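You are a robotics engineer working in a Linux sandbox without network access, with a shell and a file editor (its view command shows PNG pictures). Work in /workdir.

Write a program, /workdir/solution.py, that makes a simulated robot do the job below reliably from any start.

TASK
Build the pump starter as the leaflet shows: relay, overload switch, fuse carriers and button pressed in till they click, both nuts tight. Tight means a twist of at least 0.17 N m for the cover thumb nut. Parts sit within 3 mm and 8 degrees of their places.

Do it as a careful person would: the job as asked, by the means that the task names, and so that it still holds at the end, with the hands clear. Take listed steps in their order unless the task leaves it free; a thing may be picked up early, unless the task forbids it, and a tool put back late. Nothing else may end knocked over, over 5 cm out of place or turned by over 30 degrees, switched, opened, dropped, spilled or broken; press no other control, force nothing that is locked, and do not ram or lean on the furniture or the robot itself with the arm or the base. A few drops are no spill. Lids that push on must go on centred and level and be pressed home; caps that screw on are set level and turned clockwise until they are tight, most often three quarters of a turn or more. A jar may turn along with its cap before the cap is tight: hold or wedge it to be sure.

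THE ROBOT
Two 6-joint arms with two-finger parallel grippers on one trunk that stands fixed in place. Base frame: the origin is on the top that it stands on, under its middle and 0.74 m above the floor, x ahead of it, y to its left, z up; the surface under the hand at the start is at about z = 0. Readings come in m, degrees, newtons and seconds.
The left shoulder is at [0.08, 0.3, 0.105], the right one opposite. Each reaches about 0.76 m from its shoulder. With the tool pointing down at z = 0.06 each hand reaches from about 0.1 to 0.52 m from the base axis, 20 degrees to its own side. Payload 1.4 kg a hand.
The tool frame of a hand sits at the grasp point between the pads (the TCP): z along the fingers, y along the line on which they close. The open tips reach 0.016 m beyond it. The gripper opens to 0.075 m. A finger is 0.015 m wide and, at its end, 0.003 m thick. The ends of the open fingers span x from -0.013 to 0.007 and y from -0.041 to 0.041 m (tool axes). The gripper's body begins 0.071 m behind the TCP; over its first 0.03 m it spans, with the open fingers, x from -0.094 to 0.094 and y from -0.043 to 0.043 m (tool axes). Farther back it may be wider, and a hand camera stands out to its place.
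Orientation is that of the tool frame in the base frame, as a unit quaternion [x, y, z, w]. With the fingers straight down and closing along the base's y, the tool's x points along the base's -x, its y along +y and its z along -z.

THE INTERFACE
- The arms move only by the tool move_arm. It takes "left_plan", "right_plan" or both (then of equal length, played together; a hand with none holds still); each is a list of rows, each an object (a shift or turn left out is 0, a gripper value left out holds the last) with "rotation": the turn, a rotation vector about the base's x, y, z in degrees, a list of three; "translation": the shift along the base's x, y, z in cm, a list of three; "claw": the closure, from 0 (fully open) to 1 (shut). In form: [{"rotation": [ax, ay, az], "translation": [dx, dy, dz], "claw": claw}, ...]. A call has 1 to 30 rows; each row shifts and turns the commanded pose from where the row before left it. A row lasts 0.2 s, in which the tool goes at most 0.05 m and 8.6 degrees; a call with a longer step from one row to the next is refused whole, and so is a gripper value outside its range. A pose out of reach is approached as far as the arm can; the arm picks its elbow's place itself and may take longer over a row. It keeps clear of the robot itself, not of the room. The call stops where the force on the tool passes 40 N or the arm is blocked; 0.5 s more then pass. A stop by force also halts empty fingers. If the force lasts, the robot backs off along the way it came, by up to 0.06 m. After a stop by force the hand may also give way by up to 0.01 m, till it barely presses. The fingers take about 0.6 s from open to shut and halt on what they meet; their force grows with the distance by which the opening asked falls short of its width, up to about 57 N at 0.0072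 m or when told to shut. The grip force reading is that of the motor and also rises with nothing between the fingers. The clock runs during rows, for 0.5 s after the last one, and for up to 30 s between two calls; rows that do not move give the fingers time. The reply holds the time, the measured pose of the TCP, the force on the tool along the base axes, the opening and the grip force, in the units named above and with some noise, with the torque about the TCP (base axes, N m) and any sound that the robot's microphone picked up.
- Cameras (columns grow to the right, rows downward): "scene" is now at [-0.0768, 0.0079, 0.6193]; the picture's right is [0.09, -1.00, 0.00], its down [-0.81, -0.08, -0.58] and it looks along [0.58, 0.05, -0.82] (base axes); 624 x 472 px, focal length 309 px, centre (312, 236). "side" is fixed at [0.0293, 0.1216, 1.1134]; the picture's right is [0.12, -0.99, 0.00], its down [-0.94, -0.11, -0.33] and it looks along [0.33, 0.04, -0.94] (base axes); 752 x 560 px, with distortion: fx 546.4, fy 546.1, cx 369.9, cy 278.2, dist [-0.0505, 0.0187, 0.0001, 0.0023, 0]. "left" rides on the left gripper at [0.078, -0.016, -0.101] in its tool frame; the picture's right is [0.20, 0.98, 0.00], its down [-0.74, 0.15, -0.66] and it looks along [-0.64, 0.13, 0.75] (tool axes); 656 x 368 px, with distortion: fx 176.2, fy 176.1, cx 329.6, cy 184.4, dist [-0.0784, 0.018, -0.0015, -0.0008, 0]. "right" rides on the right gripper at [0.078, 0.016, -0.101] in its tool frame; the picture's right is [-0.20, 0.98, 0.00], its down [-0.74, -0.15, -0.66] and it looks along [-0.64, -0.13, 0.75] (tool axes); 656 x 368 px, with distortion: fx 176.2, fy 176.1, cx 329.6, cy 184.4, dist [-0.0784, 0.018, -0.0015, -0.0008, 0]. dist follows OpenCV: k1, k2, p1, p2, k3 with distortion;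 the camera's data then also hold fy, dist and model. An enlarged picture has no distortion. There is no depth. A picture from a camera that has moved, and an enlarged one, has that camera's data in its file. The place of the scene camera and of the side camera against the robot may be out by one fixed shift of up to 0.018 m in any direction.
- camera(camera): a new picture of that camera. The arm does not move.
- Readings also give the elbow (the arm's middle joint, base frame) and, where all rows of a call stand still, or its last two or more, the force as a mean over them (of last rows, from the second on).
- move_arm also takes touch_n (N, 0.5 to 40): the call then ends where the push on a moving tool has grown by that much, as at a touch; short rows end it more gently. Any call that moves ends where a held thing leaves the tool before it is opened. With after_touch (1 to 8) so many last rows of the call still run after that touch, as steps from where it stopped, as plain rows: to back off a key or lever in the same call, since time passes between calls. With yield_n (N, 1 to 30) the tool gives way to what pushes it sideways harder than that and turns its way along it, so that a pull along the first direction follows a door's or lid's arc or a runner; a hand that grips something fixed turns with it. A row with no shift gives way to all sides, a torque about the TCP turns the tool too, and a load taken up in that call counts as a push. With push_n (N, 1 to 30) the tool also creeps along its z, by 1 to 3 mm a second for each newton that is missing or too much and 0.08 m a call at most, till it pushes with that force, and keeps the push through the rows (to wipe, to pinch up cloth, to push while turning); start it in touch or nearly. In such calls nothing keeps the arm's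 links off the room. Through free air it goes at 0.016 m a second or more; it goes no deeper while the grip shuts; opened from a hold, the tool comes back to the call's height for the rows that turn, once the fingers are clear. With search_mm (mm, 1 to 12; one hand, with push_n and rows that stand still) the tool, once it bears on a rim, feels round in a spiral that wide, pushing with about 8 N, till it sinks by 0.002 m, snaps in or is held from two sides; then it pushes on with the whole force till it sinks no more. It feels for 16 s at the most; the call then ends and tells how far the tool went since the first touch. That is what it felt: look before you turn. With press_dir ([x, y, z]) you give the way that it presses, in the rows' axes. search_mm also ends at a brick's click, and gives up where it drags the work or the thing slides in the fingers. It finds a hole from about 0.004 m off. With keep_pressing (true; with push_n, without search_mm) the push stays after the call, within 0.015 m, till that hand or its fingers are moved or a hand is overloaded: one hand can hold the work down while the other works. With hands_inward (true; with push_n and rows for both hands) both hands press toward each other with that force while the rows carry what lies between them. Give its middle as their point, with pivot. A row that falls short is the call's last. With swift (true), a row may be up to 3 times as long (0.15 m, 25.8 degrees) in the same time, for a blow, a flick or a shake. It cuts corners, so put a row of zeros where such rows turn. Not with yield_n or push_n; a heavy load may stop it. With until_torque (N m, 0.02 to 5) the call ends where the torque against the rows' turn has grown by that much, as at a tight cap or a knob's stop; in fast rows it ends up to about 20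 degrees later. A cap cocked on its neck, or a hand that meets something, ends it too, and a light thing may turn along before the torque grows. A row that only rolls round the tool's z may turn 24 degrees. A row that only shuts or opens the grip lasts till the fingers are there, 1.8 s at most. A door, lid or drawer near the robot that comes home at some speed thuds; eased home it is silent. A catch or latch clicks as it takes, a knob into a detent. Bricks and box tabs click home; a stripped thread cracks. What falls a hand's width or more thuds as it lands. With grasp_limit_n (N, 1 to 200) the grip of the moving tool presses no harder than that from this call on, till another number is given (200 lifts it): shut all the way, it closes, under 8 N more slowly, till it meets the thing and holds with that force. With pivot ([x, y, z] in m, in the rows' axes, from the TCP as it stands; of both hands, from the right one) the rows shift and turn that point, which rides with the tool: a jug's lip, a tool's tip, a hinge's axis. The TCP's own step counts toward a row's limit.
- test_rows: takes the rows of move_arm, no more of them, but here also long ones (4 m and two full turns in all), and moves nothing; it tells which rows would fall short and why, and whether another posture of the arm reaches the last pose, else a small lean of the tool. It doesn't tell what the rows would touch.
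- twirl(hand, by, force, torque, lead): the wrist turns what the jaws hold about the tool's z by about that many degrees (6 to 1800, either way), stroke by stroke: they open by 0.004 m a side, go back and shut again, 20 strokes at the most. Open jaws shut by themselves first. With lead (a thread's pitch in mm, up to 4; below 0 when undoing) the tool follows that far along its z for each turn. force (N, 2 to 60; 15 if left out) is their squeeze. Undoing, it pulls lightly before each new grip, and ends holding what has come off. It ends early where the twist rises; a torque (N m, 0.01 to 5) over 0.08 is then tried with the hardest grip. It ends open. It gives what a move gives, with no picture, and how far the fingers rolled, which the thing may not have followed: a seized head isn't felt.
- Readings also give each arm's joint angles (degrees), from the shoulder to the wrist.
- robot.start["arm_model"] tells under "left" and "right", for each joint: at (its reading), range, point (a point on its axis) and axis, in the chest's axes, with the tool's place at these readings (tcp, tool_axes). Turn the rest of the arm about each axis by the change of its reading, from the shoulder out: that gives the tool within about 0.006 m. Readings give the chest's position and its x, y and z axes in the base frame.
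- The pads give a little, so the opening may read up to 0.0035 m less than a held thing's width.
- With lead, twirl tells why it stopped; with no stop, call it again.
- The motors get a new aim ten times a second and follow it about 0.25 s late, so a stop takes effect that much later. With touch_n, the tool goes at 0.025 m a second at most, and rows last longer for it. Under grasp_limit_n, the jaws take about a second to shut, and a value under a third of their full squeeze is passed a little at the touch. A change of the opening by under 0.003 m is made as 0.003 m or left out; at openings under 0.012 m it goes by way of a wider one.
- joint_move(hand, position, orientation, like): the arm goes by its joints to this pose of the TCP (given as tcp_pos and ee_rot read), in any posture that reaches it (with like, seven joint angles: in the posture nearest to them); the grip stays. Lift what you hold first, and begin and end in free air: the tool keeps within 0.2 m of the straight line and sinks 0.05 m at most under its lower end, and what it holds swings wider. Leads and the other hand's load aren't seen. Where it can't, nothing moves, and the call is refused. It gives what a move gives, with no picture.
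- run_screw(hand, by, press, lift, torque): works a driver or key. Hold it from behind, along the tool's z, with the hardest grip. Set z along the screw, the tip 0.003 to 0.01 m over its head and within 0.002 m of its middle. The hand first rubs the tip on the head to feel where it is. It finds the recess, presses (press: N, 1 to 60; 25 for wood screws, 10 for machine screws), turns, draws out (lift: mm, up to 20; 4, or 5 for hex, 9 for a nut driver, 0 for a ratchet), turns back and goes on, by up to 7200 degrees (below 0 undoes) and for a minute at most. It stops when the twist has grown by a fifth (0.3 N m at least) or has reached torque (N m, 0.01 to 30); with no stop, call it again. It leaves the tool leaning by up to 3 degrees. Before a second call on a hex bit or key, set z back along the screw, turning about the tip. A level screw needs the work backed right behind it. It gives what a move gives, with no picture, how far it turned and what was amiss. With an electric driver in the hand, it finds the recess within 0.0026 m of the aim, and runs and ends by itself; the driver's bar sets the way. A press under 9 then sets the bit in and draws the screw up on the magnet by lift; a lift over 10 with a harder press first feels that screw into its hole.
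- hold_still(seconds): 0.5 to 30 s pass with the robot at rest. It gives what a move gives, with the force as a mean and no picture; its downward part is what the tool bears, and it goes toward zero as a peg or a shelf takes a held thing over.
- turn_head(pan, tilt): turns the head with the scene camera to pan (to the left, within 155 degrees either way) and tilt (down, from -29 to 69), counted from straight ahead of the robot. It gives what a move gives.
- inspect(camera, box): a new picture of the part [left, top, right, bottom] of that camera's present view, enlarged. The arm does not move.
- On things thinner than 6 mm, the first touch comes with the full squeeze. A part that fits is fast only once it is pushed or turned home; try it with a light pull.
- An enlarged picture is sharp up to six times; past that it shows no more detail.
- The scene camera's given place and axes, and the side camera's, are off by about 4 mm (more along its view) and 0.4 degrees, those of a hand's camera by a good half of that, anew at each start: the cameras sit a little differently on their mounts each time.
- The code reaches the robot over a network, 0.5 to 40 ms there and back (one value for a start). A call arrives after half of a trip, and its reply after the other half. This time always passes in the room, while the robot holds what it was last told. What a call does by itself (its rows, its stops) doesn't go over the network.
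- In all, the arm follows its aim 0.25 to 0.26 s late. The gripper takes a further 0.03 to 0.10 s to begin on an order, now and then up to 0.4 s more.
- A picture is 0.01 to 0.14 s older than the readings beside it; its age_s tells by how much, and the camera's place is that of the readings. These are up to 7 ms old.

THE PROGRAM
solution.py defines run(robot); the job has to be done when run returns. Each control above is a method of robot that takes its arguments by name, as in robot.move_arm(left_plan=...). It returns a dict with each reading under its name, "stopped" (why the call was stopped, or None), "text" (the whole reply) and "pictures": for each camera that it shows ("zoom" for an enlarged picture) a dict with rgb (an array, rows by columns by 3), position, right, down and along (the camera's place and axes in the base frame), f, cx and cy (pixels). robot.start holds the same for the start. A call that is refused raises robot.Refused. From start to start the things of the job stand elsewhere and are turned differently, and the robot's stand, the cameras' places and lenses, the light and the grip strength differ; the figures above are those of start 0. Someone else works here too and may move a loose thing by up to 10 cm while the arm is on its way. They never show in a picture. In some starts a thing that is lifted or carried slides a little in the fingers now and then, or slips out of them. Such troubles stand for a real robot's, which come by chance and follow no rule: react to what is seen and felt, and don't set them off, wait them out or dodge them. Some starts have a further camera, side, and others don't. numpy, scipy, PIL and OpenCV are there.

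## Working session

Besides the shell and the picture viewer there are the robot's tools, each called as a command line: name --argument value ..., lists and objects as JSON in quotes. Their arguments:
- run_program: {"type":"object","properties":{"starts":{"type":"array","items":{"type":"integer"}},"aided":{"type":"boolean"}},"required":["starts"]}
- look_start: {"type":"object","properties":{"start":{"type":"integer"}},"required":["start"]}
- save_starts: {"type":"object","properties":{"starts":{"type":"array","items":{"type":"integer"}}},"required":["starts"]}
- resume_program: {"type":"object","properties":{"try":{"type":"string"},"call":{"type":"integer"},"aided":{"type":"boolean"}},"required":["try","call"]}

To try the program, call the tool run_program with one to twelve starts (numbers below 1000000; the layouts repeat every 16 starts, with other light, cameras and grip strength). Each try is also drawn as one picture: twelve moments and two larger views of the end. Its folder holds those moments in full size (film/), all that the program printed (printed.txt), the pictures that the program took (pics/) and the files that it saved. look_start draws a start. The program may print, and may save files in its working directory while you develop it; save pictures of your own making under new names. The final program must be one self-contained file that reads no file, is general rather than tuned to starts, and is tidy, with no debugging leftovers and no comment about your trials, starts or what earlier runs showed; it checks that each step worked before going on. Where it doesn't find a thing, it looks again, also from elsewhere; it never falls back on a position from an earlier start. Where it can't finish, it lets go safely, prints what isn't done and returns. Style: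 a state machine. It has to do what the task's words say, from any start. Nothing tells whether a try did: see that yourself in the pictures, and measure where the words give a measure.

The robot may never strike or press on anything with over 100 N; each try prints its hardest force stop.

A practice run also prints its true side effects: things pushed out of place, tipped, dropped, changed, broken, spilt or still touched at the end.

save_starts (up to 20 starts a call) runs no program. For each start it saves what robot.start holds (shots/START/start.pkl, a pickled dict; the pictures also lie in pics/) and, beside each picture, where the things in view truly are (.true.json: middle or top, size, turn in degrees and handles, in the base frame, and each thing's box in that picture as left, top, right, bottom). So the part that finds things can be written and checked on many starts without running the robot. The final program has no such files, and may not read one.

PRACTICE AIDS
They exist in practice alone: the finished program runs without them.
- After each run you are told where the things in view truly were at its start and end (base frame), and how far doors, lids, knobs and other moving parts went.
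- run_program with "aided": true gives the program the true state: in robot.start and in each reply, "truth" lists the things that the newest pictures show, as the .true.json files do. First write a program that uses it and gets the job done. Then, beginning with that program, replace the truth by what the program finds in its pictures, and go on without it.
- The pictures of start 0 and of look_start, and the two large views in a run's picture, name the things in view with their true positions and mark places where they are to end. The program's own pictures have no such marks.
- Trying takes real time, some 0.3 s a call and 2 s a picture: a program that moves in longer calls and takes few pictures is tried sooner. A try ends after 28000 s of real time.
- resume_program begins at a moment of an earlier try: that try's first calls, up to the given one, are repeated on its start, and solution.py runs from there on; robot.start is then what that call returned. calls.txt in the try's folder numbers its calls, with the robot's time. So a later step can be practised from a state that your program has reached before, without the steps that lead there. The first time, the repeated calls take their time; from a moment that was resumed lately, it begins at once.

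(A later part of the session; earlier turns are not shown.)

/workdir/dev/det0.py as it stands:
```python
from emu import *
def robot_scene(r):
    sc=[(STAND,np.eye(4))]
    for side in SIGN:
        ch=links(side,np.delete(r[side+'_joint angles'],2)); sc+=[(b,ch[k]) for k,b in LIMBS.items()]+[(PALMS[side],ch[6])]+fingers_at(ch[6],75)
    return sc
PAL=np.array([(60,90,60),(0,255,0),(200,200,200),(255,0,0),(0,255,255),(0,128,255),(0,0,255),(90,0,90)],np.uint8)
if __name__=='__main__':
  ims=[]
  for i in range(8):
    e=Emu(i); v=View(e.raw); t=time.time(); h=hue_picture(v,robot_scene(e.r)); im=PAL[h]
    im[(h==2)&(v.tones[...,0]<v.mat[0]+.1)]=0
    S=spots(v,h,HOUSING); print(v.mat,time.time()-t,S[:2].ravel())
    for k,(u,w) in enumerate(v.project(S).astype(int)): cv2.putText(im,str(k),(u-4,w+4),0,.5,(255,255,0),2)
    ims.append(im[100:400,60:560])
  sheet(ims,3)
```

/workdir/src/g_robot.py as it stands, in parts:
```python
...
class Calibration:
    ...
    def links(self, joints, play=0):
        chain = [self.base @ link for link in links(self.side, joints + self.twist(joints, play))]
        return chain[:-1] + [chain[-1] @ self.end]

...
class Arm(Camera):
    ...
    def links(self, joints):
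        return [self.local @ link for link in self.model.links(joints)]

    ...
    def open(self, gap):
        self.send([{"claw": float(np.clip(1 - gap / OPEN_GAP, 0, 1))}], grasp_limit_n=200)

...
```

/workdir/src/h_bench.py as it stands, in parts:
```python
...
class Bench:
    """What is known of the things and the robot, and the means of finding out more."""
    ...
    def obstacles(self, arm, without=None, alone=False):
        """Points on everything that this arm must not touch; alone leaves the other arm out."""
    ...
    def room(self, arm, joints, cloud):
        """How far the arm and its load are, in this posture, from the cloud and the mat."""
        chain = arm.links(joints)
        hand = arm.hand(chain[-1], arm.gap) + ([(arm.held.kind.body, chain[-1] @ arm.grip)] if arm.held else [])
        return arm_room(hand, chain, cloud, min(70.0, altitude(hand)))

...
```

```bash
cd /workdir && cat src/g_robot.py src/h_bench.py
```

```text
# --------------------------------------------------------------------------------------------
# Cameras and arms
# --------------------------------------------------------------------------------------------


class Setback(Exception):
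    """Something didn't go as planned, and the job has to take stock again."""


class Camera:
    """A camera whose believed pose, self.pose, is kept up to date by locate()."""

    def __init__(self, robot, name):
        self.robot, self.name = robot, name
        self.lens = robot.camera(camera=name)["pictures"][name]
        self.mat = View(self.lens).mat

    def picture(self):
        view = View(self.robot.camera(camera=self.name)["pictures"][self.name])
        view.pose = self.locate(view.given)
        return view

    def pixels(self, points):
        """Where points are in the whole picture, and that picture's size."""
        local = apply(inv(self.pose), points)
        flat = local[:, :2] / np.maximum(local[:, 2:], 20)
        square = np.minimum((flat ** 2).sum(1, keepdims=True), 3)
        k1, k2 = self.lens.get("dist", (0, 0))[:2]
        pixels = flat * (1 + k1 * square + k2 * square ** 2) * self.lens["f"] + (self.lens["cx"], self.lens["cy"])
        return pixels, np.array(np.shape(self.lens["rgb"])[1::-1])

    def close_up(self, points, margin):
        """An enlarged picture of these points and a margin round them."""
        points = np.reshape(points, (-1, 3))
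        pixels, size = self.pixels(np.vstack([points + side * margin * self.pose[:3, axis]
                                              for side in (-1, 1) for axis in (0, 1)]))
        low, high = np.clip(pixels.min(0), 0, size), np.clip(pixels.max(0), 0, size)
        half = size / 2 * np.clip(((high - low) / size).max(), 1 / 6, 1)
        middle = np.clip((low + high) / 2, half, size - half)
        box = [int(round(edge)) for edge in (*(middle - half), *(middle + half))]
        view = View(self.robot.inspect(camera=self.name, box=box)["pictures"]["zoom"], self.mat)
        view.pose = self.locate(view.given)
        return view


class Head(Camera):
    """The scene camera. It is set right by the housing, which stands level on the mat."""

    def __init__(self, robot):
        super().__init__(robot, "scene")
        self.correction = np.eye(4)
        self.home = self.aim = tuple(robot.start["head pan, tilt"])
        self.locate(picture_pose(self.lens))

    def locate(self, given):
        self.given, self.pose = given, self.correction @ given
        return self.pose

    def correct(self, seen, true):
        self.correction = true @ inv(seen) @ self.correction
        self.locate(self.given)

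    def face(self, pan, tilt):
        if (pan, tilt) != self.aim:
            self.robot.turn_head(pan=pan, tilt=tilt)
            self.aim = pan, tilt
            self.picture()


class Calibration:
    """How an arm's true pose differs from its readings, learnt from sightings of the housing.

    The rows of the errors: the base's pose, the joints' zeros, their gains, their give under
    gravity, their play, and the tool's pose on the wrist.
    """
    USUAL = np.array([[0] * 6, [0] * 6, [0] * 6, [0, 0.1, 0.1, 0, 0.1, 0],
                      [-0.15, -0.03, -0.03, -0.06, -0.1, -0.17], [0] * 6])
    DOUBT = np.array([[12, 12, 5, 0.5, 0.5, 0.3], [1, 2, 2.5, 3, 3, 4], [0.3] * 6,
                      [0.01, 0.15, 0.25, 0.5, 0.6, 0.01], [0.05] * 6, [1.5, 1.5, 1.5, 0.3, 0.3, 0.3]])
    MIDDLE = np.array([20, 20, 90, 70, 90, 0])

    def __init__(self, side):
        self.side, self.sightings = side, []
        self.set_errors(self.USUAL)

    def set_errors(self, errors):
        self.errors = errors
        self.base, self.end = (shift(*row[:3]) @ turn(row[3:]) for row in errors[[0, 5]])

    def twist(self, joints, play):
        """How far each joint truly is from its reading."""
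        _, zero, gain, give, slack, _ = self.errors
        torques = gravity_torques(self.side, links(self.side, joints))
        return zero + gain * (joints - self.MIDDLE) / 60 + give * torques + slack * play

    def links(self, joints, play=0):
        chain = [self.base @ link for link in links(self.side, joints + self.twist(joints, play))]
        return chain[:-1] + [chain[-1] @ self.end]

    def joints_for(self, tools, play=0):
        """The readings at which the tool truly has these poses."""
        true = joints_for(self.side, inv(self.base) @ tools @ inv(self.end))
        return true - self.twist(true - self.twist(true, play), play)

    def learn(self, joints, play, in_tool, true, doubts):
        """Takes in that a thing at a true pose was seen at a pose in the tool's frame."""
        self.sightings.append((joints, play, in_tool, true, doubts))
        joints, play, in_tool, true, doubts = map(np.array, zip(*self.sightings))

        def misfit(scaled):
            self.set_errors(self.USUAL + self.DOUBT * scaled.reshape(6, 6))
            seen = self.links(joints, play)[-1] @ in_tool
            twist = np.degrees(np.cross(true[:, :3, :3], seen[:, :3, :3], axis=1).sum(2) / 2)
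            return np.r_[(np.c_[seen[:, :3, 3] - true[:, :3, 3], twist] / doubts).ravel(), scaled]

        start = ((self.errors - self.USUAL) / self.DOUBT).ravel()
        misfit(least_squares(misfit, start, loss="soft_l1", f_scale=2.0, ftol=1e-4).x)


class Arm(Camera):
    """One arm with its camera. Its poses are true ones, as far as they are known."""
    PLAY = 0.15

    def __init__(self, robot, side):
        super().__init__(robot, side)
        self.side, self.model, self.local = side, Calibration(side), np.eye(4)
        self.held, self.grip = None, None
        self.slack = np.zeros(6)
        self.given_mount = self.mount = inv(self.reading_in(robot.start)) @ picture_pose(self.lens)
        self.take(robot.start)

    def reading_in(self, reply):
        reading = shift(*np.array(reply[self.side + "_tcp_pos"]) * 1000)
        reading[:3, :3] = Rotation.from_quat(reply[self.side + "_ee_rot"]).as_matrix()
        return reading

    def take(self, reply):
        """Takes in the readings of a reply."""
        self.gap = reply[self.side + "_finger_gap"] * 1000
        self.force = np.array(reply[self.side + "_force"])
        self.joints = np.delete(np.array(reply[self.side + "_joint angles"], float), 2)
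        self.locate(self.reading_in(reply) @ self.given_mount)

    def locate(self, given):
        self.reading = given @ inv(self.given_mount)
        finer = joints_for(self.side, self.reading)
        if np.abs(finer - self.joints).max() < 2:
            self.joints = finer
        self.slack = np.clip(self.slack, self.joints - self.PLAY, self.joints + self.PLAY)
        self.play = (self.joints - self.slack) / self.PLAY
        self.tool = self.local @ self.model.links(self.joints, self.play)[-1]
        self.pose = self.tool @ self.mount
        return self.pose

    def correct(self, seen, true):
        """Learns from a thing seen at one pose that is at the other, and makes up the rest locally."""
        in_tool = inv(self.tool) @ seen
        self.model.learn(self.joints, self.play, in_tool, true, (0.8, 0.8, 0.8, 0.2, 0.2, 0.2))
        self.set_local(true @ inv(self.model.links(self.joints, self.play)[-1] @ in_tool))

    def set_local(self, local):
        self.local = local
        self.locate(self.reading @ self.given_mount)

    def forget_local(self):
        self.set_local(np.eye(4))

    def links(self, joints):
        return [self.local @ link for link in self.model.links(joints)]

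    def joints_for(self, tools, play=0):
        return self.model.joints_for(inv(self.local) @ tools, play)

    def hand(self, tool, gap):
        """The hand's pieces, each a body with its pose."""
        return fingers_at(tool, gap) + [(PALMS[self.side], tool)]

    def scene(self):
        chain = self.links(self.joints)
        return self.hand(self.tool, self.gap) + [(limb, chain[link]) for link, limb in LIMBS.items()]

    def send(self, rows, **options):
        """Plays rows until they end or are stopped; gives the last reply."""
        for first in range(0, len(rows), 30):
            reply = self.robot.move_arm(**{self.side + "_plan": rows[first:first + 30]}, **options)
            self.take(reply)
            if reply["stopped"]:
                break
        return reply

    def rows(self, path, stride):
        """The rows that lead from where the arm is through a list of joint readings."""
        rows, last = [], self.reading
        for joints in path:
            if not np.isfinite(joints).all():
                raise Setback("a pose is out of reach")
            pose = links(self.side, joints)[-1]
            step, twist = pose[:3, 3] - last[:3, 3], turn_between(last, pose)
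            count = int(max(norm(step) / stride, norm(twist) / 8.3)) + 1
            rows += [{"translation": (step / count / 10).tolist(), "rotation": (twist / count).tolist()}] * count
            last = pose
        for joints in path[:-1]:
            self.slack = np.clip(self.slack, joints - self.PLAY, joints + self.PLAY)
        return rows

    def line(self, goal):
        """Joint readings along the straight way to a pose."""
        count = int(max(norm(goal[:3, 3] - self.tool[:3, 3]) / 20, norm(turn_between(self.tool, goal)) / 7)) + 1
        tools = np.array([blend(self.tool, goal, (k + 1) / count) for k in range(count)])
        ahead = self.joints_for(tools)
        return self.joints_for(tools, np.clip((ahead - self.slack) / self.PLAY, -1, 1))

    def follow(self, path, stride=20):
        """Goes through joint readings in free air."""
        stopped = self.send(self.rows(path, stride))["stopped"]
        if stopped:
            raise Setback(f"the {self.side} arm was stopped: {stopped}")

    def sweep(self, postures):
        """Goes through postures by turning the joints evenly, with a short halt at each."""
        path, last = [], self.joints
        for posture in postures:
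            tools = links(self.side, np.linspace(last, posture, 11))[-1]
            length = norm(np.diff(tools[:, :3, 3], axis=0), axis=1).max() * 10
            twist = max(norm(turn_between(a, b)) for a, b in zip(tools, tools[1:])) * 10
            path += [*np.linspace(last, posture, int(max(length / 38, twist / 8)) + 2)[1:], posture]
            last = posture
        self.follow(path, 45)

    def move(self, goal, stride=20, within=None):
        """Goes straight to a pose, and goes on correcting until it is within so many mm."""
        self.follow(self.line(goal), stride)
        for _ in range(4 if within else 0):
            if norm(goal[:3, 3] - self.tool[:3, 3]) < within and norm(turn_between(self.tool, goal)) < 0.8:
                break
            self.follow(self.line(blend(self.tool, goal, 0.75)))

    def open(self, gap):
        self.send([{"claw": float(np.clip(1 - gap / OPEN_GAP, 0, 1))}], grasp_limit_n=200)

    def squeeze(self, force):
        self.send([{"claw": 1.0}], grasp_limit_n=force)
# --------------------------------------------------------------------------------------------
# The bench: where everything is, and safe ways between
# --------------------------------------------------------------------------------------------

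TUCKED = np.array([0.0, -10, 100, 86, 90, 0])
PARKED = np.array([-135.0, 10, 80, 86, 90, 0])
STAND_CLOUD = STAND.cloud(10)
LIMB_CLOUDS = {link: limb.cloud(25) for link, limb in LIMBS.items()}
BACK_WALL = np.array([(x, 200, z) for x in range(-900, 900, 40) for z in range(0, 500, 40)], float)
SURE = 0.55


def joint_room(joints):
    """How many degrees a posture is from the nearest limit or from a straight elbow."""
    room = np.minimum(joints - LOWEST, HIGHEST - joints).min(-1)
    return np.nan_to_num(np.minimum(room, (joints[..., 2] - 24) / 2), nan=-1.0)


def arm_room(hand, chain, cloud, enough):
    """The room, up to enough, that a hand's pieces and the limbs have from a cloud and the upper arm."""
    enough = clearance(hand, apply(chain[1], LIMB_CLOUDS[1]), enough)
    return clearance(hand + [(LIMBS[2], chain[2]), (LIMBS[3], chain[3])], cloud, enough)


def tucked(joints):
    return np.r_[joints[0], TUCKED[1:5], np.clip(joints[5], -60, 60)]


class Bench:
    """What is known of the things and the robot, and the means of finding out more."""

    def __init__(self, robot, kinds):
        self.head = Head(robot)
        self.arms = [Arm(robot, side) for side in SIGN]
        self.housing, self.leaflet = Thing(HOUSING), Thing(LEAFLET)
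        self.parts = [Thing(kind) for kind in kinds]
        self.mat_outline = None
        self.random = np.random.default_rng(0)

    def standing(self, without=None):
        """The things whose places are known and which aren't in a hand."""
        carried = [arm.held for arm in self.arms]
        return [thing for thing in (self.housing, self.leaflet, *self.parts)
                if thing.pose is not None and thing is not without and thing not in carried]

    def loose(self):
        return [part for part in self.parts if not part.fitted and all(part is not arm.held for arm in self.arms)]

    def robot_scene(self):
        return [(STAND, np.eye(4))] + [piece for arm in self.arms for piece in arm.scene()]

    def scene(self, without=None):
        """Everything that a picture may show, as (body, pose)."""
        carried = [(arm.held.kind.body, arm.tool @ arm.grip) for arm in self.arms if arm.held not in (None, without)]
        return self.robot_scene() + carried + [(thing.kind.body, thing.pose)
                                               for thing in self.standing(without) if thing.known]

    def obstacles(self, arm, without=None, alone=False):
        """Points on everything that this arm must not touch; alone leaves the other arm out."""
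        clouds = [STAND_CLOUD] + [apply(thing.pose, thing.kind.cloud) for thing in self.standing(without)]
        if self.leaflet.known:
            clouds.append(apply(self.leaflet.pose, BACK_WALL))
        for other in self.arms:
            if other is not arm and not alone:
                chain = other.links(other.joints)
                clouds += [apply(chain[link], cloud) for link, cloud in LIMB_CLOUDS.items()]
                clouds += [apply(pose, body.points) for body, pose in other.hand(other.tool, other.gap)]
        return np.vstack(clouds)

    # Moving

    def room(self, arm, joints, cloud):
        """How far the arm and its load are, in this posture, from the cloud and the mat."""
        chain = arm.links(joints)
        hand = arm.hand(chain[-1], arm.gap) + ([(arm.held.kind.body, chain[-1] @ arm.grip)] if arm.held else [])
        return arm_room(hand, chain, cloud, min(70.0, altitude(hand)))

    def detours(self, start, goal):
        """Lists of postures that may lead from one to the other, the shortest first."""
        yield []
        for out, back in sorted(itertools.product((0, 8, 16, 26, 38), repeat=2), key=sum)[1:]:
            yield [start - (0, out, 0, 0, 0, 0), goal - (0, back, 0, 0, 0, 0)]
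        for rise in (0, 10, 22):
            raised = [posture - (0, rise, 0, 0, 0, 0) for posture in (start, goal)]
            yield [raised[0], tucked(start), tucked(goal), raised[1]]
        for _ in range(60):
            near = [posture + self.random.normal(size=6) * (6, 8, 10, 14, 10, 10) - (0, 10, 0, 0, 0, 0)
                    for posture in (start, goal)]
            yield [near[0], tucked(near[0]), tucked(near[1]), near[1]]

    def travel(self, arm, goal, berth=25.0):
        """Takes the arm to a posture by a way on which it touches nothing."""
        for other in self.arms:
            if other is not arm and goal is not PARKED:
                self.park(other)
        cloud, start = self.obstacles(arm), arm.joints
        ends = [(arm.links(posture)[-1][:3, 3], self.room(arm, posture, cloud)) for posture in (start, goal)]

        def clear(a, b):
            share, sweep = 0.0, np.abs(b - a) @ (10, 10, 8, 5.5, 4, 2.5) + 1
            while share < 1:
                joints = a + share * (b - a)
                here = arm.links(joints)[-1][:3, 3]
                needed = min(berth, *(room - 1.5 + 0.25 * norm(here - end) for end, room in ends))
                room = self.room(arm, joints, cloud)
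                if room < needed:
                    return False
                share += max(room - needed / 2, 6) / sweep
            return True

        for vias in self.detours(start, goal):
            stops = [start, *vias, goal]
            if all(joint_room(via) > 2 for via in vias) and all(map(clear, stops, stops[1:])):
                return arm.sweep(stops[1:])
        raise Setback(f"there is no free way for the {arm.side} arm")

    def park(self, arm):
        if np.abs(arm.joints - PARKED).max() > 8:
            self.travel(arm, PARKED)

    def swing_back(self, arm):
        """Parks an arm before anything is known: it is drawn in first, and turns on the spot."""
        arm.sweep([tucked(arm.joints), tucked(PARKED), PARKED])

    # The housing, and the cameras' and arms' errors

    def find_housing(self):
        view, others = self.head.picture(), self.robot_scene()
        for spot in spots(view, hue_picture(view, others), HOUSING):
            zoom = self.head.close_up(spot, 150)
            pose = recognise(zoom, HOUSING, spot, zoom.among(others), HOUSING.rests)[1]
            if pose is not None:
                found = fit([zoom], HOUSING.body, pose, freedoms(pose, (5, 5, 15), (1, 1, 2)), others, (8, 4, 3))
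                if found.score > 0.6:
                    self.housing.place(shift(*found.pose[:2, 3]) @ rz(heading(found.pose[:3, 0])))
                    self.head.correct(found.pose, self.housing.pose)
                    return True
        return False

    def find_surroundings(self):
        """Finds the leaflet and how far the mat goes."""
        view, others = self.head.picture(), self.scene(self.leaflet)
        hue_of = hue_picture(view, others)
        score, pose = find_leaflet(view, hue_of, self.housing.pose)
        if score > 0.6:
            self.leaflet.place(fit([view], LEAFLET.body, pose, on_mat(pose, 10), others, (5, 3)).pose)
        mat, points = from_above(view, hue_of == MAT_HUE, 0.0, 0.0)
        self.mat_outline = ConvexHull(points[cv2.erode(mat, np.ones((7, 7))) > 0][:, :2]).equations

    def housing_in(self, view, wide=False):
        """Fits the housing in a view; wide if the camera may be several degrees off."""
        pose, middle = self.housing.pose, apply(self.housing.pose, (0, 0, 25))
        attached = [(part.kind.body, inv(pose) @ part.pose) for part in self.standing() if part.fitted]
        others = view.among([piece for piece in self.scene(self.housing)
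                             if not any(piece[1] is part.pose for part in self.parts if part.fitted)])
        scale = view.focal[0] / view.depth(middle)
        if wide:
            guesses = []
            for roll in range(-9, 10, 3):
                sight = middle - view.pose[:3, 3]
                rolled = shift(*middle) @ turn(sight / norm(sight) * roll) @ shift(*-middle) @ pose
                pixels, score = slide(view, HOUSING.body, rolled, int(view.focal[0] * 0.16), others)
                guesses.append((score, swing(view, middle, pixels) @ rolled))
            pose = max(guesses, key=lambda guess: guess[0])[1]
        twists = freedoms(view.pose, turns=(1, 1, 1)) + freedoms(pose @ shift(z=25), (6, 6, 6), (2, 2, 2))
        reaches = [int(scale * size) + 3 for size in ((9, 5, 2, 0) if wide else (4, 1.5, 0))]
        return fit([view], HOUSING.body, pose, twists, others, reaches, attached)

    def sight_housing(self, camera, wide=False):
        """Corrects a camera's pose by a close-up of the housing; gives the view, if it is there."""
        corners = list(itertools.product((-100, 100), (-66, 66), (0, 45)))
        view = camera.close_up(apply(self.housing.pose, corners), 45 if wide else 5)
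        found = self.housing_in(view, wide)
        if found.score < 0.6 and not wide:
            found = max(found, self.housing_in(view, True), key=lambda result: result.score)
        if found.score < 0.55 or found.count < 150:
            return None
        camera.correct(found.pose, self.housing.pose)
        view.pose = camera.pose
        return view

    def find_mount(self, arm):
        """Measures where the hand's camera sits, from its picture of the fingers."""
        fingers = Body([Solid(apply(pose, solid.points), solid.colour)
                        for body, pose in fingers_at(np.eye(4), arm.gap) for solid in body.solids])
        view = arm.close_up(apply(arm.tool, [(0, y, z) for y in (-45, 45) for z in (-25, TIP)]), 5)
        found = fit([view], fingers, arm.tool, freedoms(arm.pose, (2, 2, 2), (0.2, 0.2, 0.2)), (), (14, 8, 4, 3))
        if found.score > 0.55:
            arm.mount = inv(found.pose) @ arm.pose
        return found.score > 0.55

    def viewpoints(self, arm, count):
        """Postures, as unlike as can be, from which the hand's camera sees the housing."""
        middle = apply(self.housing.pose, (0, 0, 20))
        facing = -SIGN[arm.side] * heading(middle - shoulder(arm.side))
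        joints = self.random.uniform((facing - 45, -30, 50, -50, 45, -100), (facing + 45, 55, 140, 45, 135, 100), (6000, 6))
        joints[:, 3] += 180 - joints[:, 1] - joints[:, 2]
        cameras = arm.links(joints)[-1] @ arm.mount
        x, y, depth = (inv(cameras) @ (*middle, 1)).T[:3]
        good = ((joint_room(joints) > 10) & (np.abs(x) < 0.6 * depth) & (y > -0.5 * depth) & (y < -0.05 * depth)
                & (depth > 170) & (depth < 340) & (cameras[:, 2, 3] > 0.65 * norm([x, y, depth], axis=0)))
        cloud = self.obstacles(arm)
        joints = np.array([q for q in joints[good][:150] if self.room(arm, q, cloud) > 50]).reshape(-1, 6)
        scaled = joints * (2, 2, 1.5, 1, 1.3, 0.6)
        apart = 1 / (1 + norm(joints[:, 3:] - (70, 90, 0), axis=1))
        for k in range(min(count, len(joints))):
            chosen = apart.argmax()
            yield joints[chosen]
            apart = np.minimum(apart if k else np.inf, norm(scaled - scaled[chosen], axis=1))

    def calibrate(self, arm):
        """Learns the arm's errors by looking at the housing from several postures."""
        mounted = self.find_mount(arm)
        for joints in self.viewpoints(arm, 12):
            self.travel(arm, joints, berth=45)
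            mounted = mounted or (not arm.model.sightings and self.find_mount(arm))
            self.sight_housing(arm, wide=True)
            arm.forget_local()
            if len(arm.model.sightings) >= 6:
                break
        return len(arm.model.sightings) >= 3

    # The loose parts

    def identify(self, part, view, spot, rests):
        merit, pose = recognise(view, part.kind, spot, view.among(self.scene(part)), rests)
        if merit > SURE:
            part.place(pose)
        return part.known

    def search(self, camera):
        """Checks the loose parts against a new picture and looks in it for those that are missing."""
        view, zooms = camera.picture(), {}
        for part in self.loose():
            if part.known and agreement(view, part.kind, part.pose, self.scene(part))[0] < 0.3:
                part.known = False
        for unusual in (False, True):
            for part in sorted(self.loose(), key=lambda part: part.kind.hue == NO_HUE):
                kind = part.kind
                rests = [rest for i, rest in enumerate(kind.rests) if (i != kind.marked) == unusual]
                if part.known or not rests:
                    continue
                for spot in filter(self.is_on_mat, spots(view, hue_picture(view, self.scene()), kind)):
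                    key = (*(spot[:2] // 12), kind is COVER)
                    if key not in zooms:
                        zooms[key] = camera.close_up(spot, 1.3 * kind.radius + 20)
                    if self.identify(part, zooms[key], spot, rests):
                        break

    def is_on_mat(self, point, margin=-25.0):
        return (self.mat_outline @ (*point[:2], 1)).max() < -margin
```

```bash
cd /workdir && cat src/i_plan.py dev/plan0.py dev/layouts.py dev/lib.py solution.py
```

```text
# --------------------------------------------------------------------------------------------
# Planning: which hand takes a part how, and where it is set down on the way
# --------------------------------------------------------------------------------------------

PICK_SPREAD, SEAT_SPREAD = 16.0, 7.0
PICK_LIFT, TRANSFER_COST = 32.0, 8.0


@functools.cache
def grasps(kind):
    """The tool's poses in a part's frame, the widths that they grip, and how poor each is."""
    (half, height), found = kind.handle, []
    tumbles = len(kind.rests) > 1
    sides = [(rz(azimuth), azimuth % 180 == 0) for azimuth in range(0, 360, 15 if half[0] == half[1] else 90)]
    if kind in (RELAY, FUSE):
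        sides += [(rx(90), True), (rx(-90), True)]
    for side, square in sides:
        depth, width, top = half if half[0] == half[1] else np.abs(side[:3, :3].T) @ half
        for base in (0, 90, 180, 270) if tumbles and (square or not kind.round) else (0,):
            start = shift(z=height) @ side @ ry(base)
            extent = depth if base % 180 else top
            bite = min(kind.bite, 2 * extent - 3.5) / 2
            for tilt in (0, -12, 12, -24, 24, -32):
                hand = ry(tilt) @ DOWN @ shift(2, 0, bite - TIP)
                lowest = apply(hand, [(-5.8, 0, TIP), (5.7, 0, TIP)])[:, 2].min()
                found.append((start @ shift(z=extent - 2 * bite - lowest) @ hand, 2 * width,
                              (tilt / 22) ** 2 + max(0, width - depth) / 10))
            short = 0.8 * max(0, 10.5 - min(depth, top))
            for tilt in (37, 42, 46) if tumbles and (square or not kind.round) else ():
                found.append((start @ ry(tilt) @ shift(z=short) @ DOWN @ shift(z=-TIP), 2 * width, 4.0))
    return tuple(map(np.array, zip(*found)))


def leaning(tools, places):
    """The turns by which parts are left leaning when set down, to keep a slanted hand off the mat."""
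    slant = np.degrees(np.arcsin(tools[..., 2, 0]))
    angles = np.clip(slant - 38, 0, 8) + np.clip(slant + 47, -8, 0)
    axes = tools[..., :3, 1] * np.radians(angles)[..., None]
    turns = np.tile(np.eye(4), (*angles.shape, 1, 1))
    turns[..., :3, :3] = Rotation.from_rotvec(-axes.reshape(-1, 3)).as_matrix().reshape(*angles.shape, 3, 3)
    turns[..., :3, 3] = places[..., :3, 3] - (turns[..., :3, :3] @ places[..., :3, 3:])[..., 0]
    turns[..., 2, 3] += np.abs(angles) * 0.13
    return turns


def shortfall(room, least, ample):
    """A cost that is nothing with ample room, grows as it gets less, and is endless below least."""
    return np.where(room >= least, 6 * (np.maximum(ample - room, 0) / (ample - least)) ** 2, np.inf)


def seat_poses(bench, step):
    """The poses in which a step's part may sit."""
    return np.array([bench.housing.pose @ step.seat @ rz(yaw) for yaw in range(0, 360, 15 if step.kind.round else 180)])


def stopovers(bench, part, pose):
    """Poses on free mat for a part that now rests as in this pose, and how cramped each is."""
    kind = part.kind
    cloud = np.vstack([STAND_CLOUD[STAND_CLOUD[:, 2] < 200]]
                      + [apply(thing.pose, thing.kind.cloud) for thing in bench.standing(part)])
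    points = pixel_grid((90, -600), (540, 600), 10).reshape(-1, 2)
    free = cKDTree(cloud[:, :2]).query(points)[0] - norm(kind.half[:2])
    reach = np.min([norm(points - shoulder(side)[:2], axis=1) for side in SIGN], 0)
    best = {}
    for point, room, radius in sorted(zip(points, free, reach), key=lambda row: row[1]):
        if room > 14 and 190 < radius < 440 and bench.is_on_mat(point, kind.radius + 35):
            best[tuple(point // 90)] = point, room
    rests = [kind.rests[0]]
    if pose[2, 2] < 0.7:
        up = np.round(pose[2, :3] / np.abs(pose[2, :3]).max() * 0.501)
        ups = [up] if abs(up[2]) < 0.5 else [X, -X] if kind.round else [X, -X, Y, -Y]
        rests += [shift(z=kind.half @ np.abs(up)) @ turn(np.cross(up, Z) * 90) for up in ups]
    places = [(shift(*point) @ rz(yaw) @ rest, shortfall(room, 0, 70) / 3 + norm(point - pose[:2, 3]) / 300)
              for point, room in best.values() for yaw in range(0, 360, 20) for rest in rests]
    return np.array([place for place, _ in places]).reshape(-1, 4, 4), np.array([cost for _, cost in places])


class Transfer:
    """One carry: the arm, the tool's pose in the part's frame, the width gripped, and where to."""

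    def __init__(self, arm, grasp, width, target, final, cost):
        self.arm, self.grasp, self.width = arm, grasp, width
        self.target, self.final, self.cost = target, final, cost


class Route:
    """The search for the cheapest chain of carries that brings a part to its seat.

    Places are the part's poses: where it is, its seats, and stopovers on the mat. A hold is an
    arm with a grasp. Reach is worked out for all pairs at once, room only for those that are used.
    """

    def __init__(self, bench, step, part, carrier=None, shunned=()):
        self.bench, self.step, self.part, self.carrier = bench, step, part, carrier
        poses, widths, costs = grasps(step.kind)
        self.holds = [(arm, *grasp) for arm in bench.arms for grasp in zip(poses, widths, costs)]
        if carrier:
            self.holds.append((carrier, inv(carrier.grip), carrier.gap, 0.0))
        self.shunned = shunned
        self.clouds = {arm: bench.obstacles(arm, part, alone=True) for arm in bench.arms}
        self.seats = len(seat_poses(bench, step))
        self.places = np.zeros((0, 4, 4))
        self.pick, self.put = np.zeros((2, 0, len(self.holds)))
        self.checked = set()

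    def add(self, places, extra, lift):
        """Adds places, with the cost of taking the part up and of leaving it there by each hold."""
        pick, put = np.full((2, len(places), len(self.holds)), np.inf)
        grips, poor = (np.array([hold[i] for hold in self.holds]) for i in (1, 3))
        for arm in self.bench.arms:
            mine = np.array([hold[0] is arm for hold in self.holds])
            rows, columns = np.nonzero(mine & (places[:, 2, :3] @ grips[:, :3, 2].T < -0.55))
            tools = places[rows] @ grips[columns]
            room = np.minimum(joint_room(arm.joints_for(tools)), joint_room(arm.joints_for(shift(z=lift) @ tools)) + 1)
            cost = shortfall(room, 4, 16) + poor[columns] / 2
            pick[rows, columns] = cost + shortfall(altitude(arm.hand(tools, 0)), 2.5, 6) / 2
            leant = leaning(tools, places[rows]) @ tools
            put[rows, columns] = cost + shortfall(altitude(arm.hand(leant, 0)), 2.5, 10) + extra[rows]
        self.places = np.concatenate([self.places, places])
        self.pick, self.put = np.vstack([self.pick, pick]), np.vstack([self.put, put])

    def check(self, place, hold):
        """Adds the cost of being cramped to a pair."""
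        arm, grasp, width, poor = self.holds[hold]
        seated = 0 < place <= self.seats
        tool = self.places[place] @ grasp
        hand = arm.hand(tool, width + (SEAT_SPREAD if seated else PICK_SPREAD))
        room = arm_room(hand, arm.links(arm.joints_for(tool)), self.clouds[arm], 10.0)
        cost = shortfall(room, 0.5, 4) + 2 * poor if seated else shortfall(room, 1.5, 10)
        if seated and self.step.finish == "tighten":
            cost += stroke_cost(self.bench, arm, tool, self.places[place], width, self.clouds[arm])
        cost += 6 * sum(other is arm and norm(pose - tool) < 4 and norm(turn_between(pose, tool)) < 20
                        for other, pose in self.shunned)
        self.pick[place, hold] += cost
        self.put[place, hold] += cost
        self.checked.add((place, hold))

    def cheapest(self):
        """The best chain as far as is known: its cost and a list of (from, hold, to)."""
        left = np.full(len(self.places), np.inf)
        left[1:1 + self.seats] = 0
        for _ in range(4):
            onward = (self.put + left[:, None])[1:]
            totals = self.pick + onward.min(0) + TRANSFER_COST
            left = totals.min(1)
            left[1:1 + self.seats] = 0
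        chain, place = [], 0
        while np.isfinite(left[0]) and not 0 < place <= self.seats:
            hold = totals[place].argmin()
            chain.append((place, hold, onward[:, hold].argmin() + 1))
            place = chain[-1][2]
        return left[0], chain

    def settle(self):
        for _ in range(600):
            cost, chain = self.cheapest()
            fresh = {(place, hold) for start, hold, end in chain for place in (start, end)} - self.checked
            if not fresh:
                return cost, chain
            for pair in fresh:
                self.check(*pair)
        return np.inf, []

    def first_transfer(self):
        """The first carry of the best chain, or None if there is no chain."""
        pose = self.carrier.tool @ self.carrier.grip if self.carrier else self.part.pose
        self.add(pose[None], np.zeros(1), PICK_LIFT)
        if self.carrier:
            self.pick[0] = np.r_[np.full(len(self.holds) - 1, np.inf), 0]
            self.checked.add((0, len(self.holds) - 1))
        self.add(seat_poses(self.bench, self.step), np.zeros(self.seats), self.step.lift)
        cost, chain = self.settle()
        if cost > (3.5 if self.carrier else 2.5) * TRANSFER_COST:
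            self.add(*stopovers(self.bench, self.part, self.part.pose), PICK_LIFT)
            if self.carrier:
                self.pick[1:, -1] = np.inf
            cost, chain = self.settle()
        if not chain:
            return None
        _, hold, end = chain[0]
        return Transfer(*self.holds[hold][:3], self.places[end], end <= self.seats, cost)


def stroke_range(bench, arm, tool, axis, gap, cloud):
    """How far the tool can turn about an upright axis each way: anticlockwise, clockwise."""
    about, limits = shift(*axis[:3, 3]), []
    for sign in (1, -1):
        limit = 0
        for angle in range(10, 71, 10):
            turned = about @ rz(sign * angle) @ inv(about) @ tool
            joints = arm.joints_for(turned)
            if joint_room(joints) < 5 or arm_room(arm.hand(turned, gap), arm.links(joints), cloud, 3.0) < 2:
                break
            limit = angle
        limits.append(limit)
    return limits


def stroke_cost(bench, arm, tool, axis, width, cloud):
    return shortfall(sum(stroke_range(bench, arm, tool, axis, width + SEAT_SPREAD, cloud)), 20, 120) * 2
from lib import *
LAY=pickle.load(open('/workdir/dev/layouts.pkl','rb'))
class Fake:
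    def __init__(s,start):
        s.start=start; s.r=dict(start); s.pose={}; s.rows=0
        for side in SIGN:
            p=shift(*np.array(start[side+'_tcp_pos'])*1000); p[:3,:3]=Rotation.from_quat(start[side+'_ee_rot']).as_matrix(); s.pose[side]=p
    def camera(s,camera): return s.start
    def move_arm(s,**k):
        for side in SIGN:
            for row in k.get(side+'_plan',[]):
                s.rows+=1; p=s.pose[side]; assert norm(row.get('translation',[0]))<=5 and norm(row.get('rotation',[0]))<=8.6
                q=turn(row.get('rotation',[0,0,0]))@p; q[:3,3]=p[:3,3]+np.array(row.get('translation',[0,0,0]))*10; s.pose[side]=q
                if 'claw' in row: s.r[side+'_finger_gap']=.075*(1-row['claw'])
            p=s.pose[side]; s.r[side+'_tcp_pos']=p[:3,3]/1000; s.r[side+'_ee_rot']=Rotation.from_matrix(p[:3,:3]).as_quat(); s.r[side+'_joint angles']=np.insert(joints_for(side,p),2,0)
        s.r['stopped']=None; return s.r
def bench_for(i,flip):
    L=LAY[i]; b=Bench(Fake(L['start']),[s.kind for s in STEPS]); b.housing.place(L['H']); b.mat_outline=L['outline']
    for a in b.arms: b.swing_back(a)
    for t in L['T']:
        c=np.array(t['centre'])*1000
        if t['name']=='leaflet': b.leaflet.place(shift(*c[:2])@rz(t['yaw'])@shift(0,-96.5,0)); continue
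        p=[p for p in b.parts if not p.known and (p.kind.name in t['name'] if p.kind is not COVER else t['name']=='starter cover')][0]
        p.place(shift(*c[:2])@rz(t['yaw']+180*flip)@p.kind.rests[int(t['tilt']>0)])
    return b
def hover(arm,tool,hs):
    for h in hs:
        q=arm.joints_for(shift(z=h)@tool)
        if joint_room(q)>3: return q
if __name__=='__main__':
  for i in map(int,sys.argv[1].split(',')):
   for flip in map(int,sys.argv[2]):
    b=bench_for(i,flip); out=[]; t0=time.time(); tt=0
    for step in STEPS:
        s=step.kind.name[:4]+':'
        for n in range(6):
            opts=[(Route(b,step,p).first_transfer(),p) for p in b.loose() if p.kind is step.kind]; opts=[o for o in opts if o[0]]
            if not opts: s+='FAIL'; part=[p for p in b.loose() if p.kind is step.kind][0]; part.pose=b.housing.pose@step.seat; part.fitted=True; break
            T,part=min(opts,key=lambda o:o[0].cost); a=T.arm; s+=a.side[0]+('%d'%T.cost if n==0 else '')
            t1=time.time()
            try:
                a.open(T.width+PICK_SPREAD); b.travel(a,hover(a,part.pose@T.grasp,(55,45,32))); a.held,a.grip=part,inv(T.grasp); a.open(T.width)
                b.travel(a,hover(a,T.target@T.grasp,(step.lift+25,step.lift+12,step.lift) if T.final else (55,45,32)))
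            except Setback as e: s+='(NOWAY)'
            tt+=time.time()-t1; a.held=None; part.pose=T.target
            if T.final: part.fitted=True; s+='/%d'%angle_between(T.grasp[:3,2],-Z); break
        out.append(s)
    print(i,flip,*out,'%.0fs travel %.0fs rows %d'%(time.time()-t0,tt,b.head.robot.rows),flush=True)
"""housing poses of all 16 layouts from the side/scene pictures + truth -> layouts.pkl"""
from det0 import *
out={}
for i in range(16):
    s=pickle.load(open(f'/workdir/shots/{i}/start.pkl','rb')); rob=robot_scene(s); T={}
    for cam in ('scene','side','left','right'):
        J=json.load(open(f'/workdir/shots/{i}/pics/000_{cam}.true.json')); J=J if isinstance(J,list) else J['things']
        for t in J: T[(t['name'],tuple(t['centre']))]=t
    best=0,None
    for cam in ('side','scene'):
        p=s['pictures'][cam]; v=View(p); big=View(dict(p,rgb=cv2.resize(v.rgb,None,fx=2,fy=2,interpolation=cv2.INTER_CUBIC),f=p['f']*2,fy=p.get('fy',p['f'])*2,cx=p['cx']*2,cy=p['cy']*2,dist=None))
        h=hue_picture(v,rob)
        for S in spots(v,h,HOUSING,4):
            if not(150<S[0]<600 and abs(S[1])<350): continue
            m,P=recognise(big,HOUSING,S,rob,HOUSING.rests)
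            if m>best[0]: best=m,P
            if m>.5: break
        if cam=='side':
            mat,pts=from_above(v,h==MAT_HUE,0.,0.); outline=ConvexHull(pts[cv2.erode(mat,np.ones((7,7)))>0][:,:2]).equations
        if best[0]>.5: break
    H=shift(*best[1][:2,3])@rz(heading(best[1][:3,0])); out[i]=dict(H=H,T=list(T.values()),outline=outline,start={k:x for k,x in s.items()})
    print(i,'%.2f'%best[0],six(H)[[0,1,5]],len(T),'studs',[[int(norm(apply(H,(x,0,0))[:2]-shoulder(sd)[:2])) for sd in SIGN] for x in STUDS],flush=True)
pickle.dump(out,open('layouts.pkl','wb'))
import glob as _g, pickle, time, sys, os, json
for _f in sorted(_g.glob('/workdir/src/*.py')):
    exec(compile(open(_f).read(),_f,'exec'))
np.set_printoptions(precision=2,suppress=True,linewidth=170)
def draw(view,items,others=(),scale=1,im=None):
    if im is None:
        im=np.ascontiguousarray(view.rgb[...,::-1]); im=(255*(im/255.)**0.8).astype(np.uint8)
        im=cv2.resize(im,None,fx=scale,fy=scale,interpolation=cv2.INTER_CUBIC)
    for k,(b,p) in enumerate(items):
        e=Edges(view,b,p,[x for j,x in enumerate(items) if j!=k]+list(others))
        if not len(e): continue
        o,l=e.candidates(3); _,c=assign(o,l,np.zeros(len(e)),1.0)
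        for (u,v),ci in zip((e.pixels+.5)*scale-.5,c):
            cv2.circle(im,(int(u*16),int(v*16)),12 if scale>1 else 6,(0,255,255) if ci>.5 else (0,0,255),-1,cv2.LINE_AA,4)
    return im
def sheet(ims,cols,path='/tmp/a.png',sc=1):
    h=max(i.shape[0] for i in ims); w=max(i.shape[1] for i in ims)
    out=[cv2.copyMakeBorder(i,0,h-i.shape[0],0,w-i.shape[1],0) for i in ims]
    while len(out)%cols: out.append(np.zeros((h,w,3),np.uint8))
    im=np.vstack([np.hstack(out[i:i+cols]) for i in range(0,len(out),cols)])
    if sc!=1: im=cv2.resize(im,None,fx=sc,fy=sc,interpolation=cv2.INTER_AREA)
    cv2.imwrite(path,im)
def load(run): 
    d=_g.glob('/workdir/runs/%03d_*'%run)[0]
    return {e['name']:e for e in pickle.load(open(d+'/log.pkl','rb'))}
def six(M): return np.r_[M[:3,3],turn_between(np.eye(4),M)]
def bundle(build,P,items,fixed=(),rounds=(5,3,3),twist=None,show=True):
    """items: list of [view,pose,others]; refines parameters and each pose"""
    P=dict(P); K=[k for k in P if k not in fixed]
    for reach in rounds:
        b=build(P); dP=[]
        for k in K:
            q=dict(P); q[k]+=0.01; d=(build(q).points-b.points)/0.01
            dP.append(d[b.ends[:,0]]*(1-b.share)+d[b.ends[:,1]]*b.share)
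        rows=[];O=[];Lk=[];tw=[]
        for j,(v,p,oth) in enumerate(items):
            e=Edges(v,b,p,oth); o,l=e.candidates(reach); t=twist(p) if twist else freedoms(p,(3,3,3),(2,2,2)); tw.append(np.array(t)); n=len(t)
            J=np.zeros((len(e),len(K)+n*len(items)))
            for i,d in enumerate(dP): J[:,i]=((v.project(e.points+0.01*d[e.index]@p[:3,:3].T)-e.pixels)*e.across).sum(1)*100
            J[:,len(K)+n*j:len(K)+n*j+n]=e.slopes(t); rows.append(J);O.append(o);Lk.append(l)
        J=np.vstack(rows);O=np.vstack(O);Lk=np.vstack(Lk); x=np.zeros(J.shape[1])
        for blur in np.geomspace(0.6*reach,0.9,8):
            t,c=assign(O,Lk,J@x,blur); w=c/(2*blur**2); H=J.T@(w[:,None]*J)+np.eye(len(x)); x=np.linalg.solve(H,J.T@(w*t))
        for i,k in enumerate(K): P[k]+=x[i]
        for j,it in enumerate(items): it[1]=screw(x[len(K)+n*j:len(K)+n*j+n]@tw[j])@it[1]
    sd=np.sqrt(np.diag(np.linalg.inv(H)))
    if show: print('score %.2f'%c.mean(),' '.join('%s=%.2f%s'%(k,P[k],'?' if sd[i]>.15 else '') for i,k in enumerate(K)))
    return P
def bundle2(build,P,groups,twist,fixed=(),rounds=(5,3,3),damp=1.0):
    """groups: list of dict(pose=,shots=[(view,arg,others)]); poses have a prior about their first value"""
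    P=dict(P); K=[k for k in P if k not in fixed]
    for g in groups:
        if 'tw' not in g: g['tw']=np.array(twist(g['pose'])); g['x']=np.zeros(len(g['tw'])); g['now']=g['pose']
    n=len(groups[0]['tw'])
    for reach in rounds:
        cache={}; rows=[];O=[];Lk=[]
        for j,g in enumerate(groups):
            p=g['now']
            for v,arg,oth in g['shots']:
                if arg not in cache:
                    b=build(P,arg); dP=[]
                    for k in K:
                        q=dict(P); q[k]+=0.01; d=(build(q,arg).points-b.points)/0.01
                        dP.append(d[b.ends[:,0]]*(1-b.share)+d[b.ends[:,1]]*b.share)
                    cache[arg]=b,dP
                b,dP=cache[arg]; e=Edges(v,b,p,oth)
                if not len(e): continue
                o,l=e.candidates(reach); J=np.zeros((len(e),len(K)+n*len(groups)))
                for i,d in enumerate(dP): J[:,i]=((v.project(e.points+0.01*d[e.index]@p[:3,:3].T)-e.pixels)*e.across).sum(1)*100
                J[:,len(K)+n*j:len(K)+n*j+n]=e.slopes(g['tw']); rows.append(J);O.append(o);Lk.append(l)
        J=np.vstack(rows);O=np.vstack(O);Lk=np.vstack(Lk); x=np.zeros(J.shape[1]); x0=np.r_[np.zeros(len(K)),np.concatenate([g['x'] for g in groups])]
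        pr=np.r_[np.full(len(K),damp),np.ones(len(x)-len(K))]
        for blur in np.geomspace(0.6*reach,0.9,8):
            t,c=assign(O,Lk,J@x,blur); w=c/(2*blur**2); H=J.T@(w[:,None]*J)+np.diag(pr); x=np.linalg.solve(H,J.T@(w*t)-x0)
        for i,k in enumerate(K): P[k]+=x[i]
        for j,g in enumerate(groups): g['x']=g['x']+x[len(K)+n*j:len(K)+n*j+n]; g['now']=screw(g['x']@g['tw'])@g['pose']
    sd=np.sqrt(np.diag(np.linalg.inv(H)))
    print('score %.2f'%c.mean(),' '.join('%s=%.2f%s'%(k,P[k],'?' if sd[i]>.3 else '') for i,k in enumerate(K)))
    return P
import sys; sys.path.insert(0,'/workdir/dev')
from lib import *
def run(robot):
    t0=time.time()
    b=Bench(robot,[TERMINAL,RELAY,OVERLOAD,FUSE,FUSE,CAPACITOR,GROMMET,GROMMET,COVER,NUT,NUT,BUTTON])
    for a in b.arms: b.swing_back(a)
    print(b.find_housing(),six(b.housing.pose)); b.find_surroundings(); b.search(b.head)
    print('missing',[p.kind.name for p in b.parts if not p.known],time.time()-t0)
    hi=b.housing_in; k=[0]
    def spy(view,wide=False):
        f=hi(view,wide); k[0]+=1; print('  fit %.2f'%f.score,f.count,six(inv(b.housing.pose)@f.pose)); cv2.imwrite('h%02d.png'%k[0],draw(view,[(HOUSING.body,f.pose)],b.robot_scene())); return f
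    b.housing_in=spy
    for a in b.arms:
        print(a.side,b.calibrate(a),six(inv(a.given_mount)@a.mount),time.time()-t0); print(a.model.errors)
        for q in b.viewpoints(a,4):
            b.travel(a,q); b.sight_housing(a); print('    local',six(inv(b.housing.pose)@a.local@b.housing.pose),q); a.forget_local()
        m=a.mount; a.open(40); b.find_mount(a); print('mount again',six(inv(m)@a.mount)); a.open(75)
    print(time.time()-t0); print(' '*2500)
```

View /workdir/start0/pics/000_scene.png

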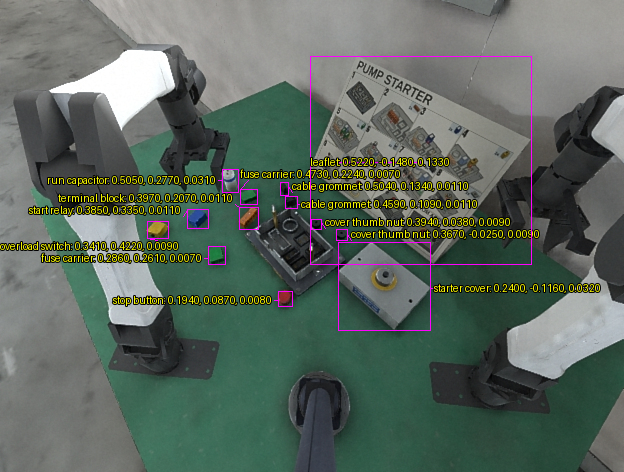

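```bash
cd /workdir/dev && export OMP_NUM_THREADS=1 OPENBLAS_NUM_THREADS=1 && cat > plan1.py <<'E'
from plan0 import *
orig=Bench.travel
def spy(self,arm,goal,berth=25.0):
    try: return orig(self,arm,goal,berth)
    except Setback:
        cloud=self.obstacles(arm); start=arm.joints
        print('NOWAY',arm.side,'held',arm.held and arm.held.kind.name,start.round(),goal.round(),'room',self.room(arm,start,cloud),self.room(arm,goal,cloud))
        for name,a,b in (('out',start,start-(0,26,0,0,0,0)),('in',goal,goal-(0,26,0,0,0,0)),('mid',start-(0,26,0,0,0,0),goal-(0,26,0,0,0,0))):
            print('  ',name,[int(self.room(arm,a+s*(b-a),cloud)) for s in np.linspace(0,1,14)],[int(norm(arm.links(a+s*(b-a))[-1][:3,3]-arm.links(a)[-1][:3,3])) for s in (1/13,1)])
        raise
Bench.travel=spy
exec(open('plan0.py').read().split("if __name__=='__main__':")[1].replace('\n  ','\n'))
E
timeout 500 python plan1.py 0 0 2>&1 | head -60
```

```text
NOWAY left held terminal block [17. 26. 81. 72. 90. -9.] [ 41.   9.  99.  71.  90. -94.] room 37.93502234279279 9.872418838391471
   out [37, 40, 43, 53, 62, 68, 68, 69, 70, 70, 70, 70, 70, 70] [11, 149]
   in [9, 10, 9, 14, 21, 32, 43, 53, 64, 70, 70, 70, 70, 70] [10, 135]
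   mid [70, 70, 70, 70, 70, 70, 70, 70, 70, 70, 70, 70, 70, 70] [7, 97]
NOWAY left held overload switch [-40.   2. 110.  67.  90.  30.] [47. 28. 71. 79. 90.  2.] room 54.99980957606816 14.822159260697426
   out [54, 62, 69, 70, 70, 70, 70, 70, 70, 70, 70, 70, 70, 70] [7, 100]
   in [14, 16, 16, 21, 28, 36, 44, 53, 63, 70, 70, 70, 70, 70] [11, 153]
   mid [70, 70, 70, 70, 70, 70, 70, 70, 70, 70, 70, 70, 70, 70] [26, 369]
NOWAY left held None [ 45. -24. 140.  57. 143.  82.] [ 17.  -5. 117.  67.  90. -33.] room 26.782296791855824 40.84986670113035
   out [26, 30, 33, 37, 39, 39, 39, 39, 39, 39, 39, 39, 39, 39] [5, 71]
   in [40, 43, 43, 43, 43, 43, 43, 43, 43, 43, 43, 43, 43, 43] [6, 87]
   mid [39, 38, 38, 48, 36, 30, 24, 23, 16, 24, 24, 26, 28, 43] [5, 23]
NOWAY left held fuse carrier [-18.  20. 104.  60.  53.  80.] [ 43. -40. 148.  54.  39. -68.] room 54.99964904863288 13.2360665045491
   out [54, 61, 62, 60, 59, 64, 70, 70, 70, 70, 70, 70, 70, 70] [10, 137]
   in [13, 13, 13, 13, 13, 13, 13, 13, 13, 13, 13, 13, 13, 13] [4, 59]
   mid [70, 70, 70, 70, 70, 57, 31, 27, 13, 9, -2, -1, 0, 13] [43, 334]
NOWAY right held None [-135.   10.   80.   86.   90.   -0.] [ 91.  36.  64.  79.  90. -59.] room 62.846545161026825 32.4714237539214
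   out [62, 62, 62, 62, 62, 62, 62, 62, 62, 62, 62, 62, 62, 62] [9, 124]
   in [32, 41, 40, 39, 50, 50, 49, 49, 49, 50, 48, 37, 34, 33] [13, 177]
   mid [62, 67, 70, 50, 14, 9, 0, 9, 26, 50, 70, 70, 70, 33] [66, 568]
NOWAY left held capacitor [ 3. 38. 55. 74. 93. 14.] [ 34.  19.  80.  76.  79. -71.] room 54.99931020760509 15.940010958120038
   out [54, 69, 70, 70, 70, 70, 70, 70, 70, 70, 70, 70, 70, 70] [14, 192]
   in [15, 17, 18, 22, 31, 39, 48, 58, 67, 70, 70, 70, 70, 70] [12, 156]
   mid [70, 70, 70, 70, 70, 70, 70, 70, 70, 70, 70, 70, 70, 70] [17, 197]
NOWAY left held None [ 29.  14.  79.  77.  81. -45.] [ 40.  47.  48.  84.  90. -15.] room 39.41504301210344 21.91829045081431
   out [39, 50, 61, 70, 70, 70, 70, 70, 70, 70, 70, 70, 70, 70] [11, 148]
   in [21, 23, 25, 26, 30, 40, 51, 60, 68, 68, 68, 68, 68, 68] [14, 183]
   mid [70, 70, 70, 70, 70, 70, 70, 70, 70, 70, 67, 70, 70, 68] [8, 128]
NOWAY left held button [ 62. -16. 129.  45. 102.  28.] [ 34.   8.  85.  78.  67. -69.] room 20.138630604930363 41.29949326413361
   out [20, 18, 17, 16, 19, 24, 28, 36, 44, 53, 60, 62, 62, 62] [7, 103]
   in [41, 51, 61, 70, 70, 70, 70, 70, 70, 70, 70, 70, 70, 70] [11, 143]
   mid [62, 52, 50, 45, 70, 70, 65, 57, 70, 70, 70, 70, 70, 70] [10, 148]
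0 0 term:l8(NOWAY)/0 rela:l20l/0 over:l34ll(NOWAY)/0 fuse:l20l(NOWAY)/0 fuse:l38l(NOWAY)r(NOWAY)/0 capa:l8(NOWAY)/12 grom:l9/12 grom:l9/12 cove:l9/12 thum:l8/12 thum:l11(NOWAY)/0 butt:l13(NOWAY)/24 36s travel 14s rows 532
```

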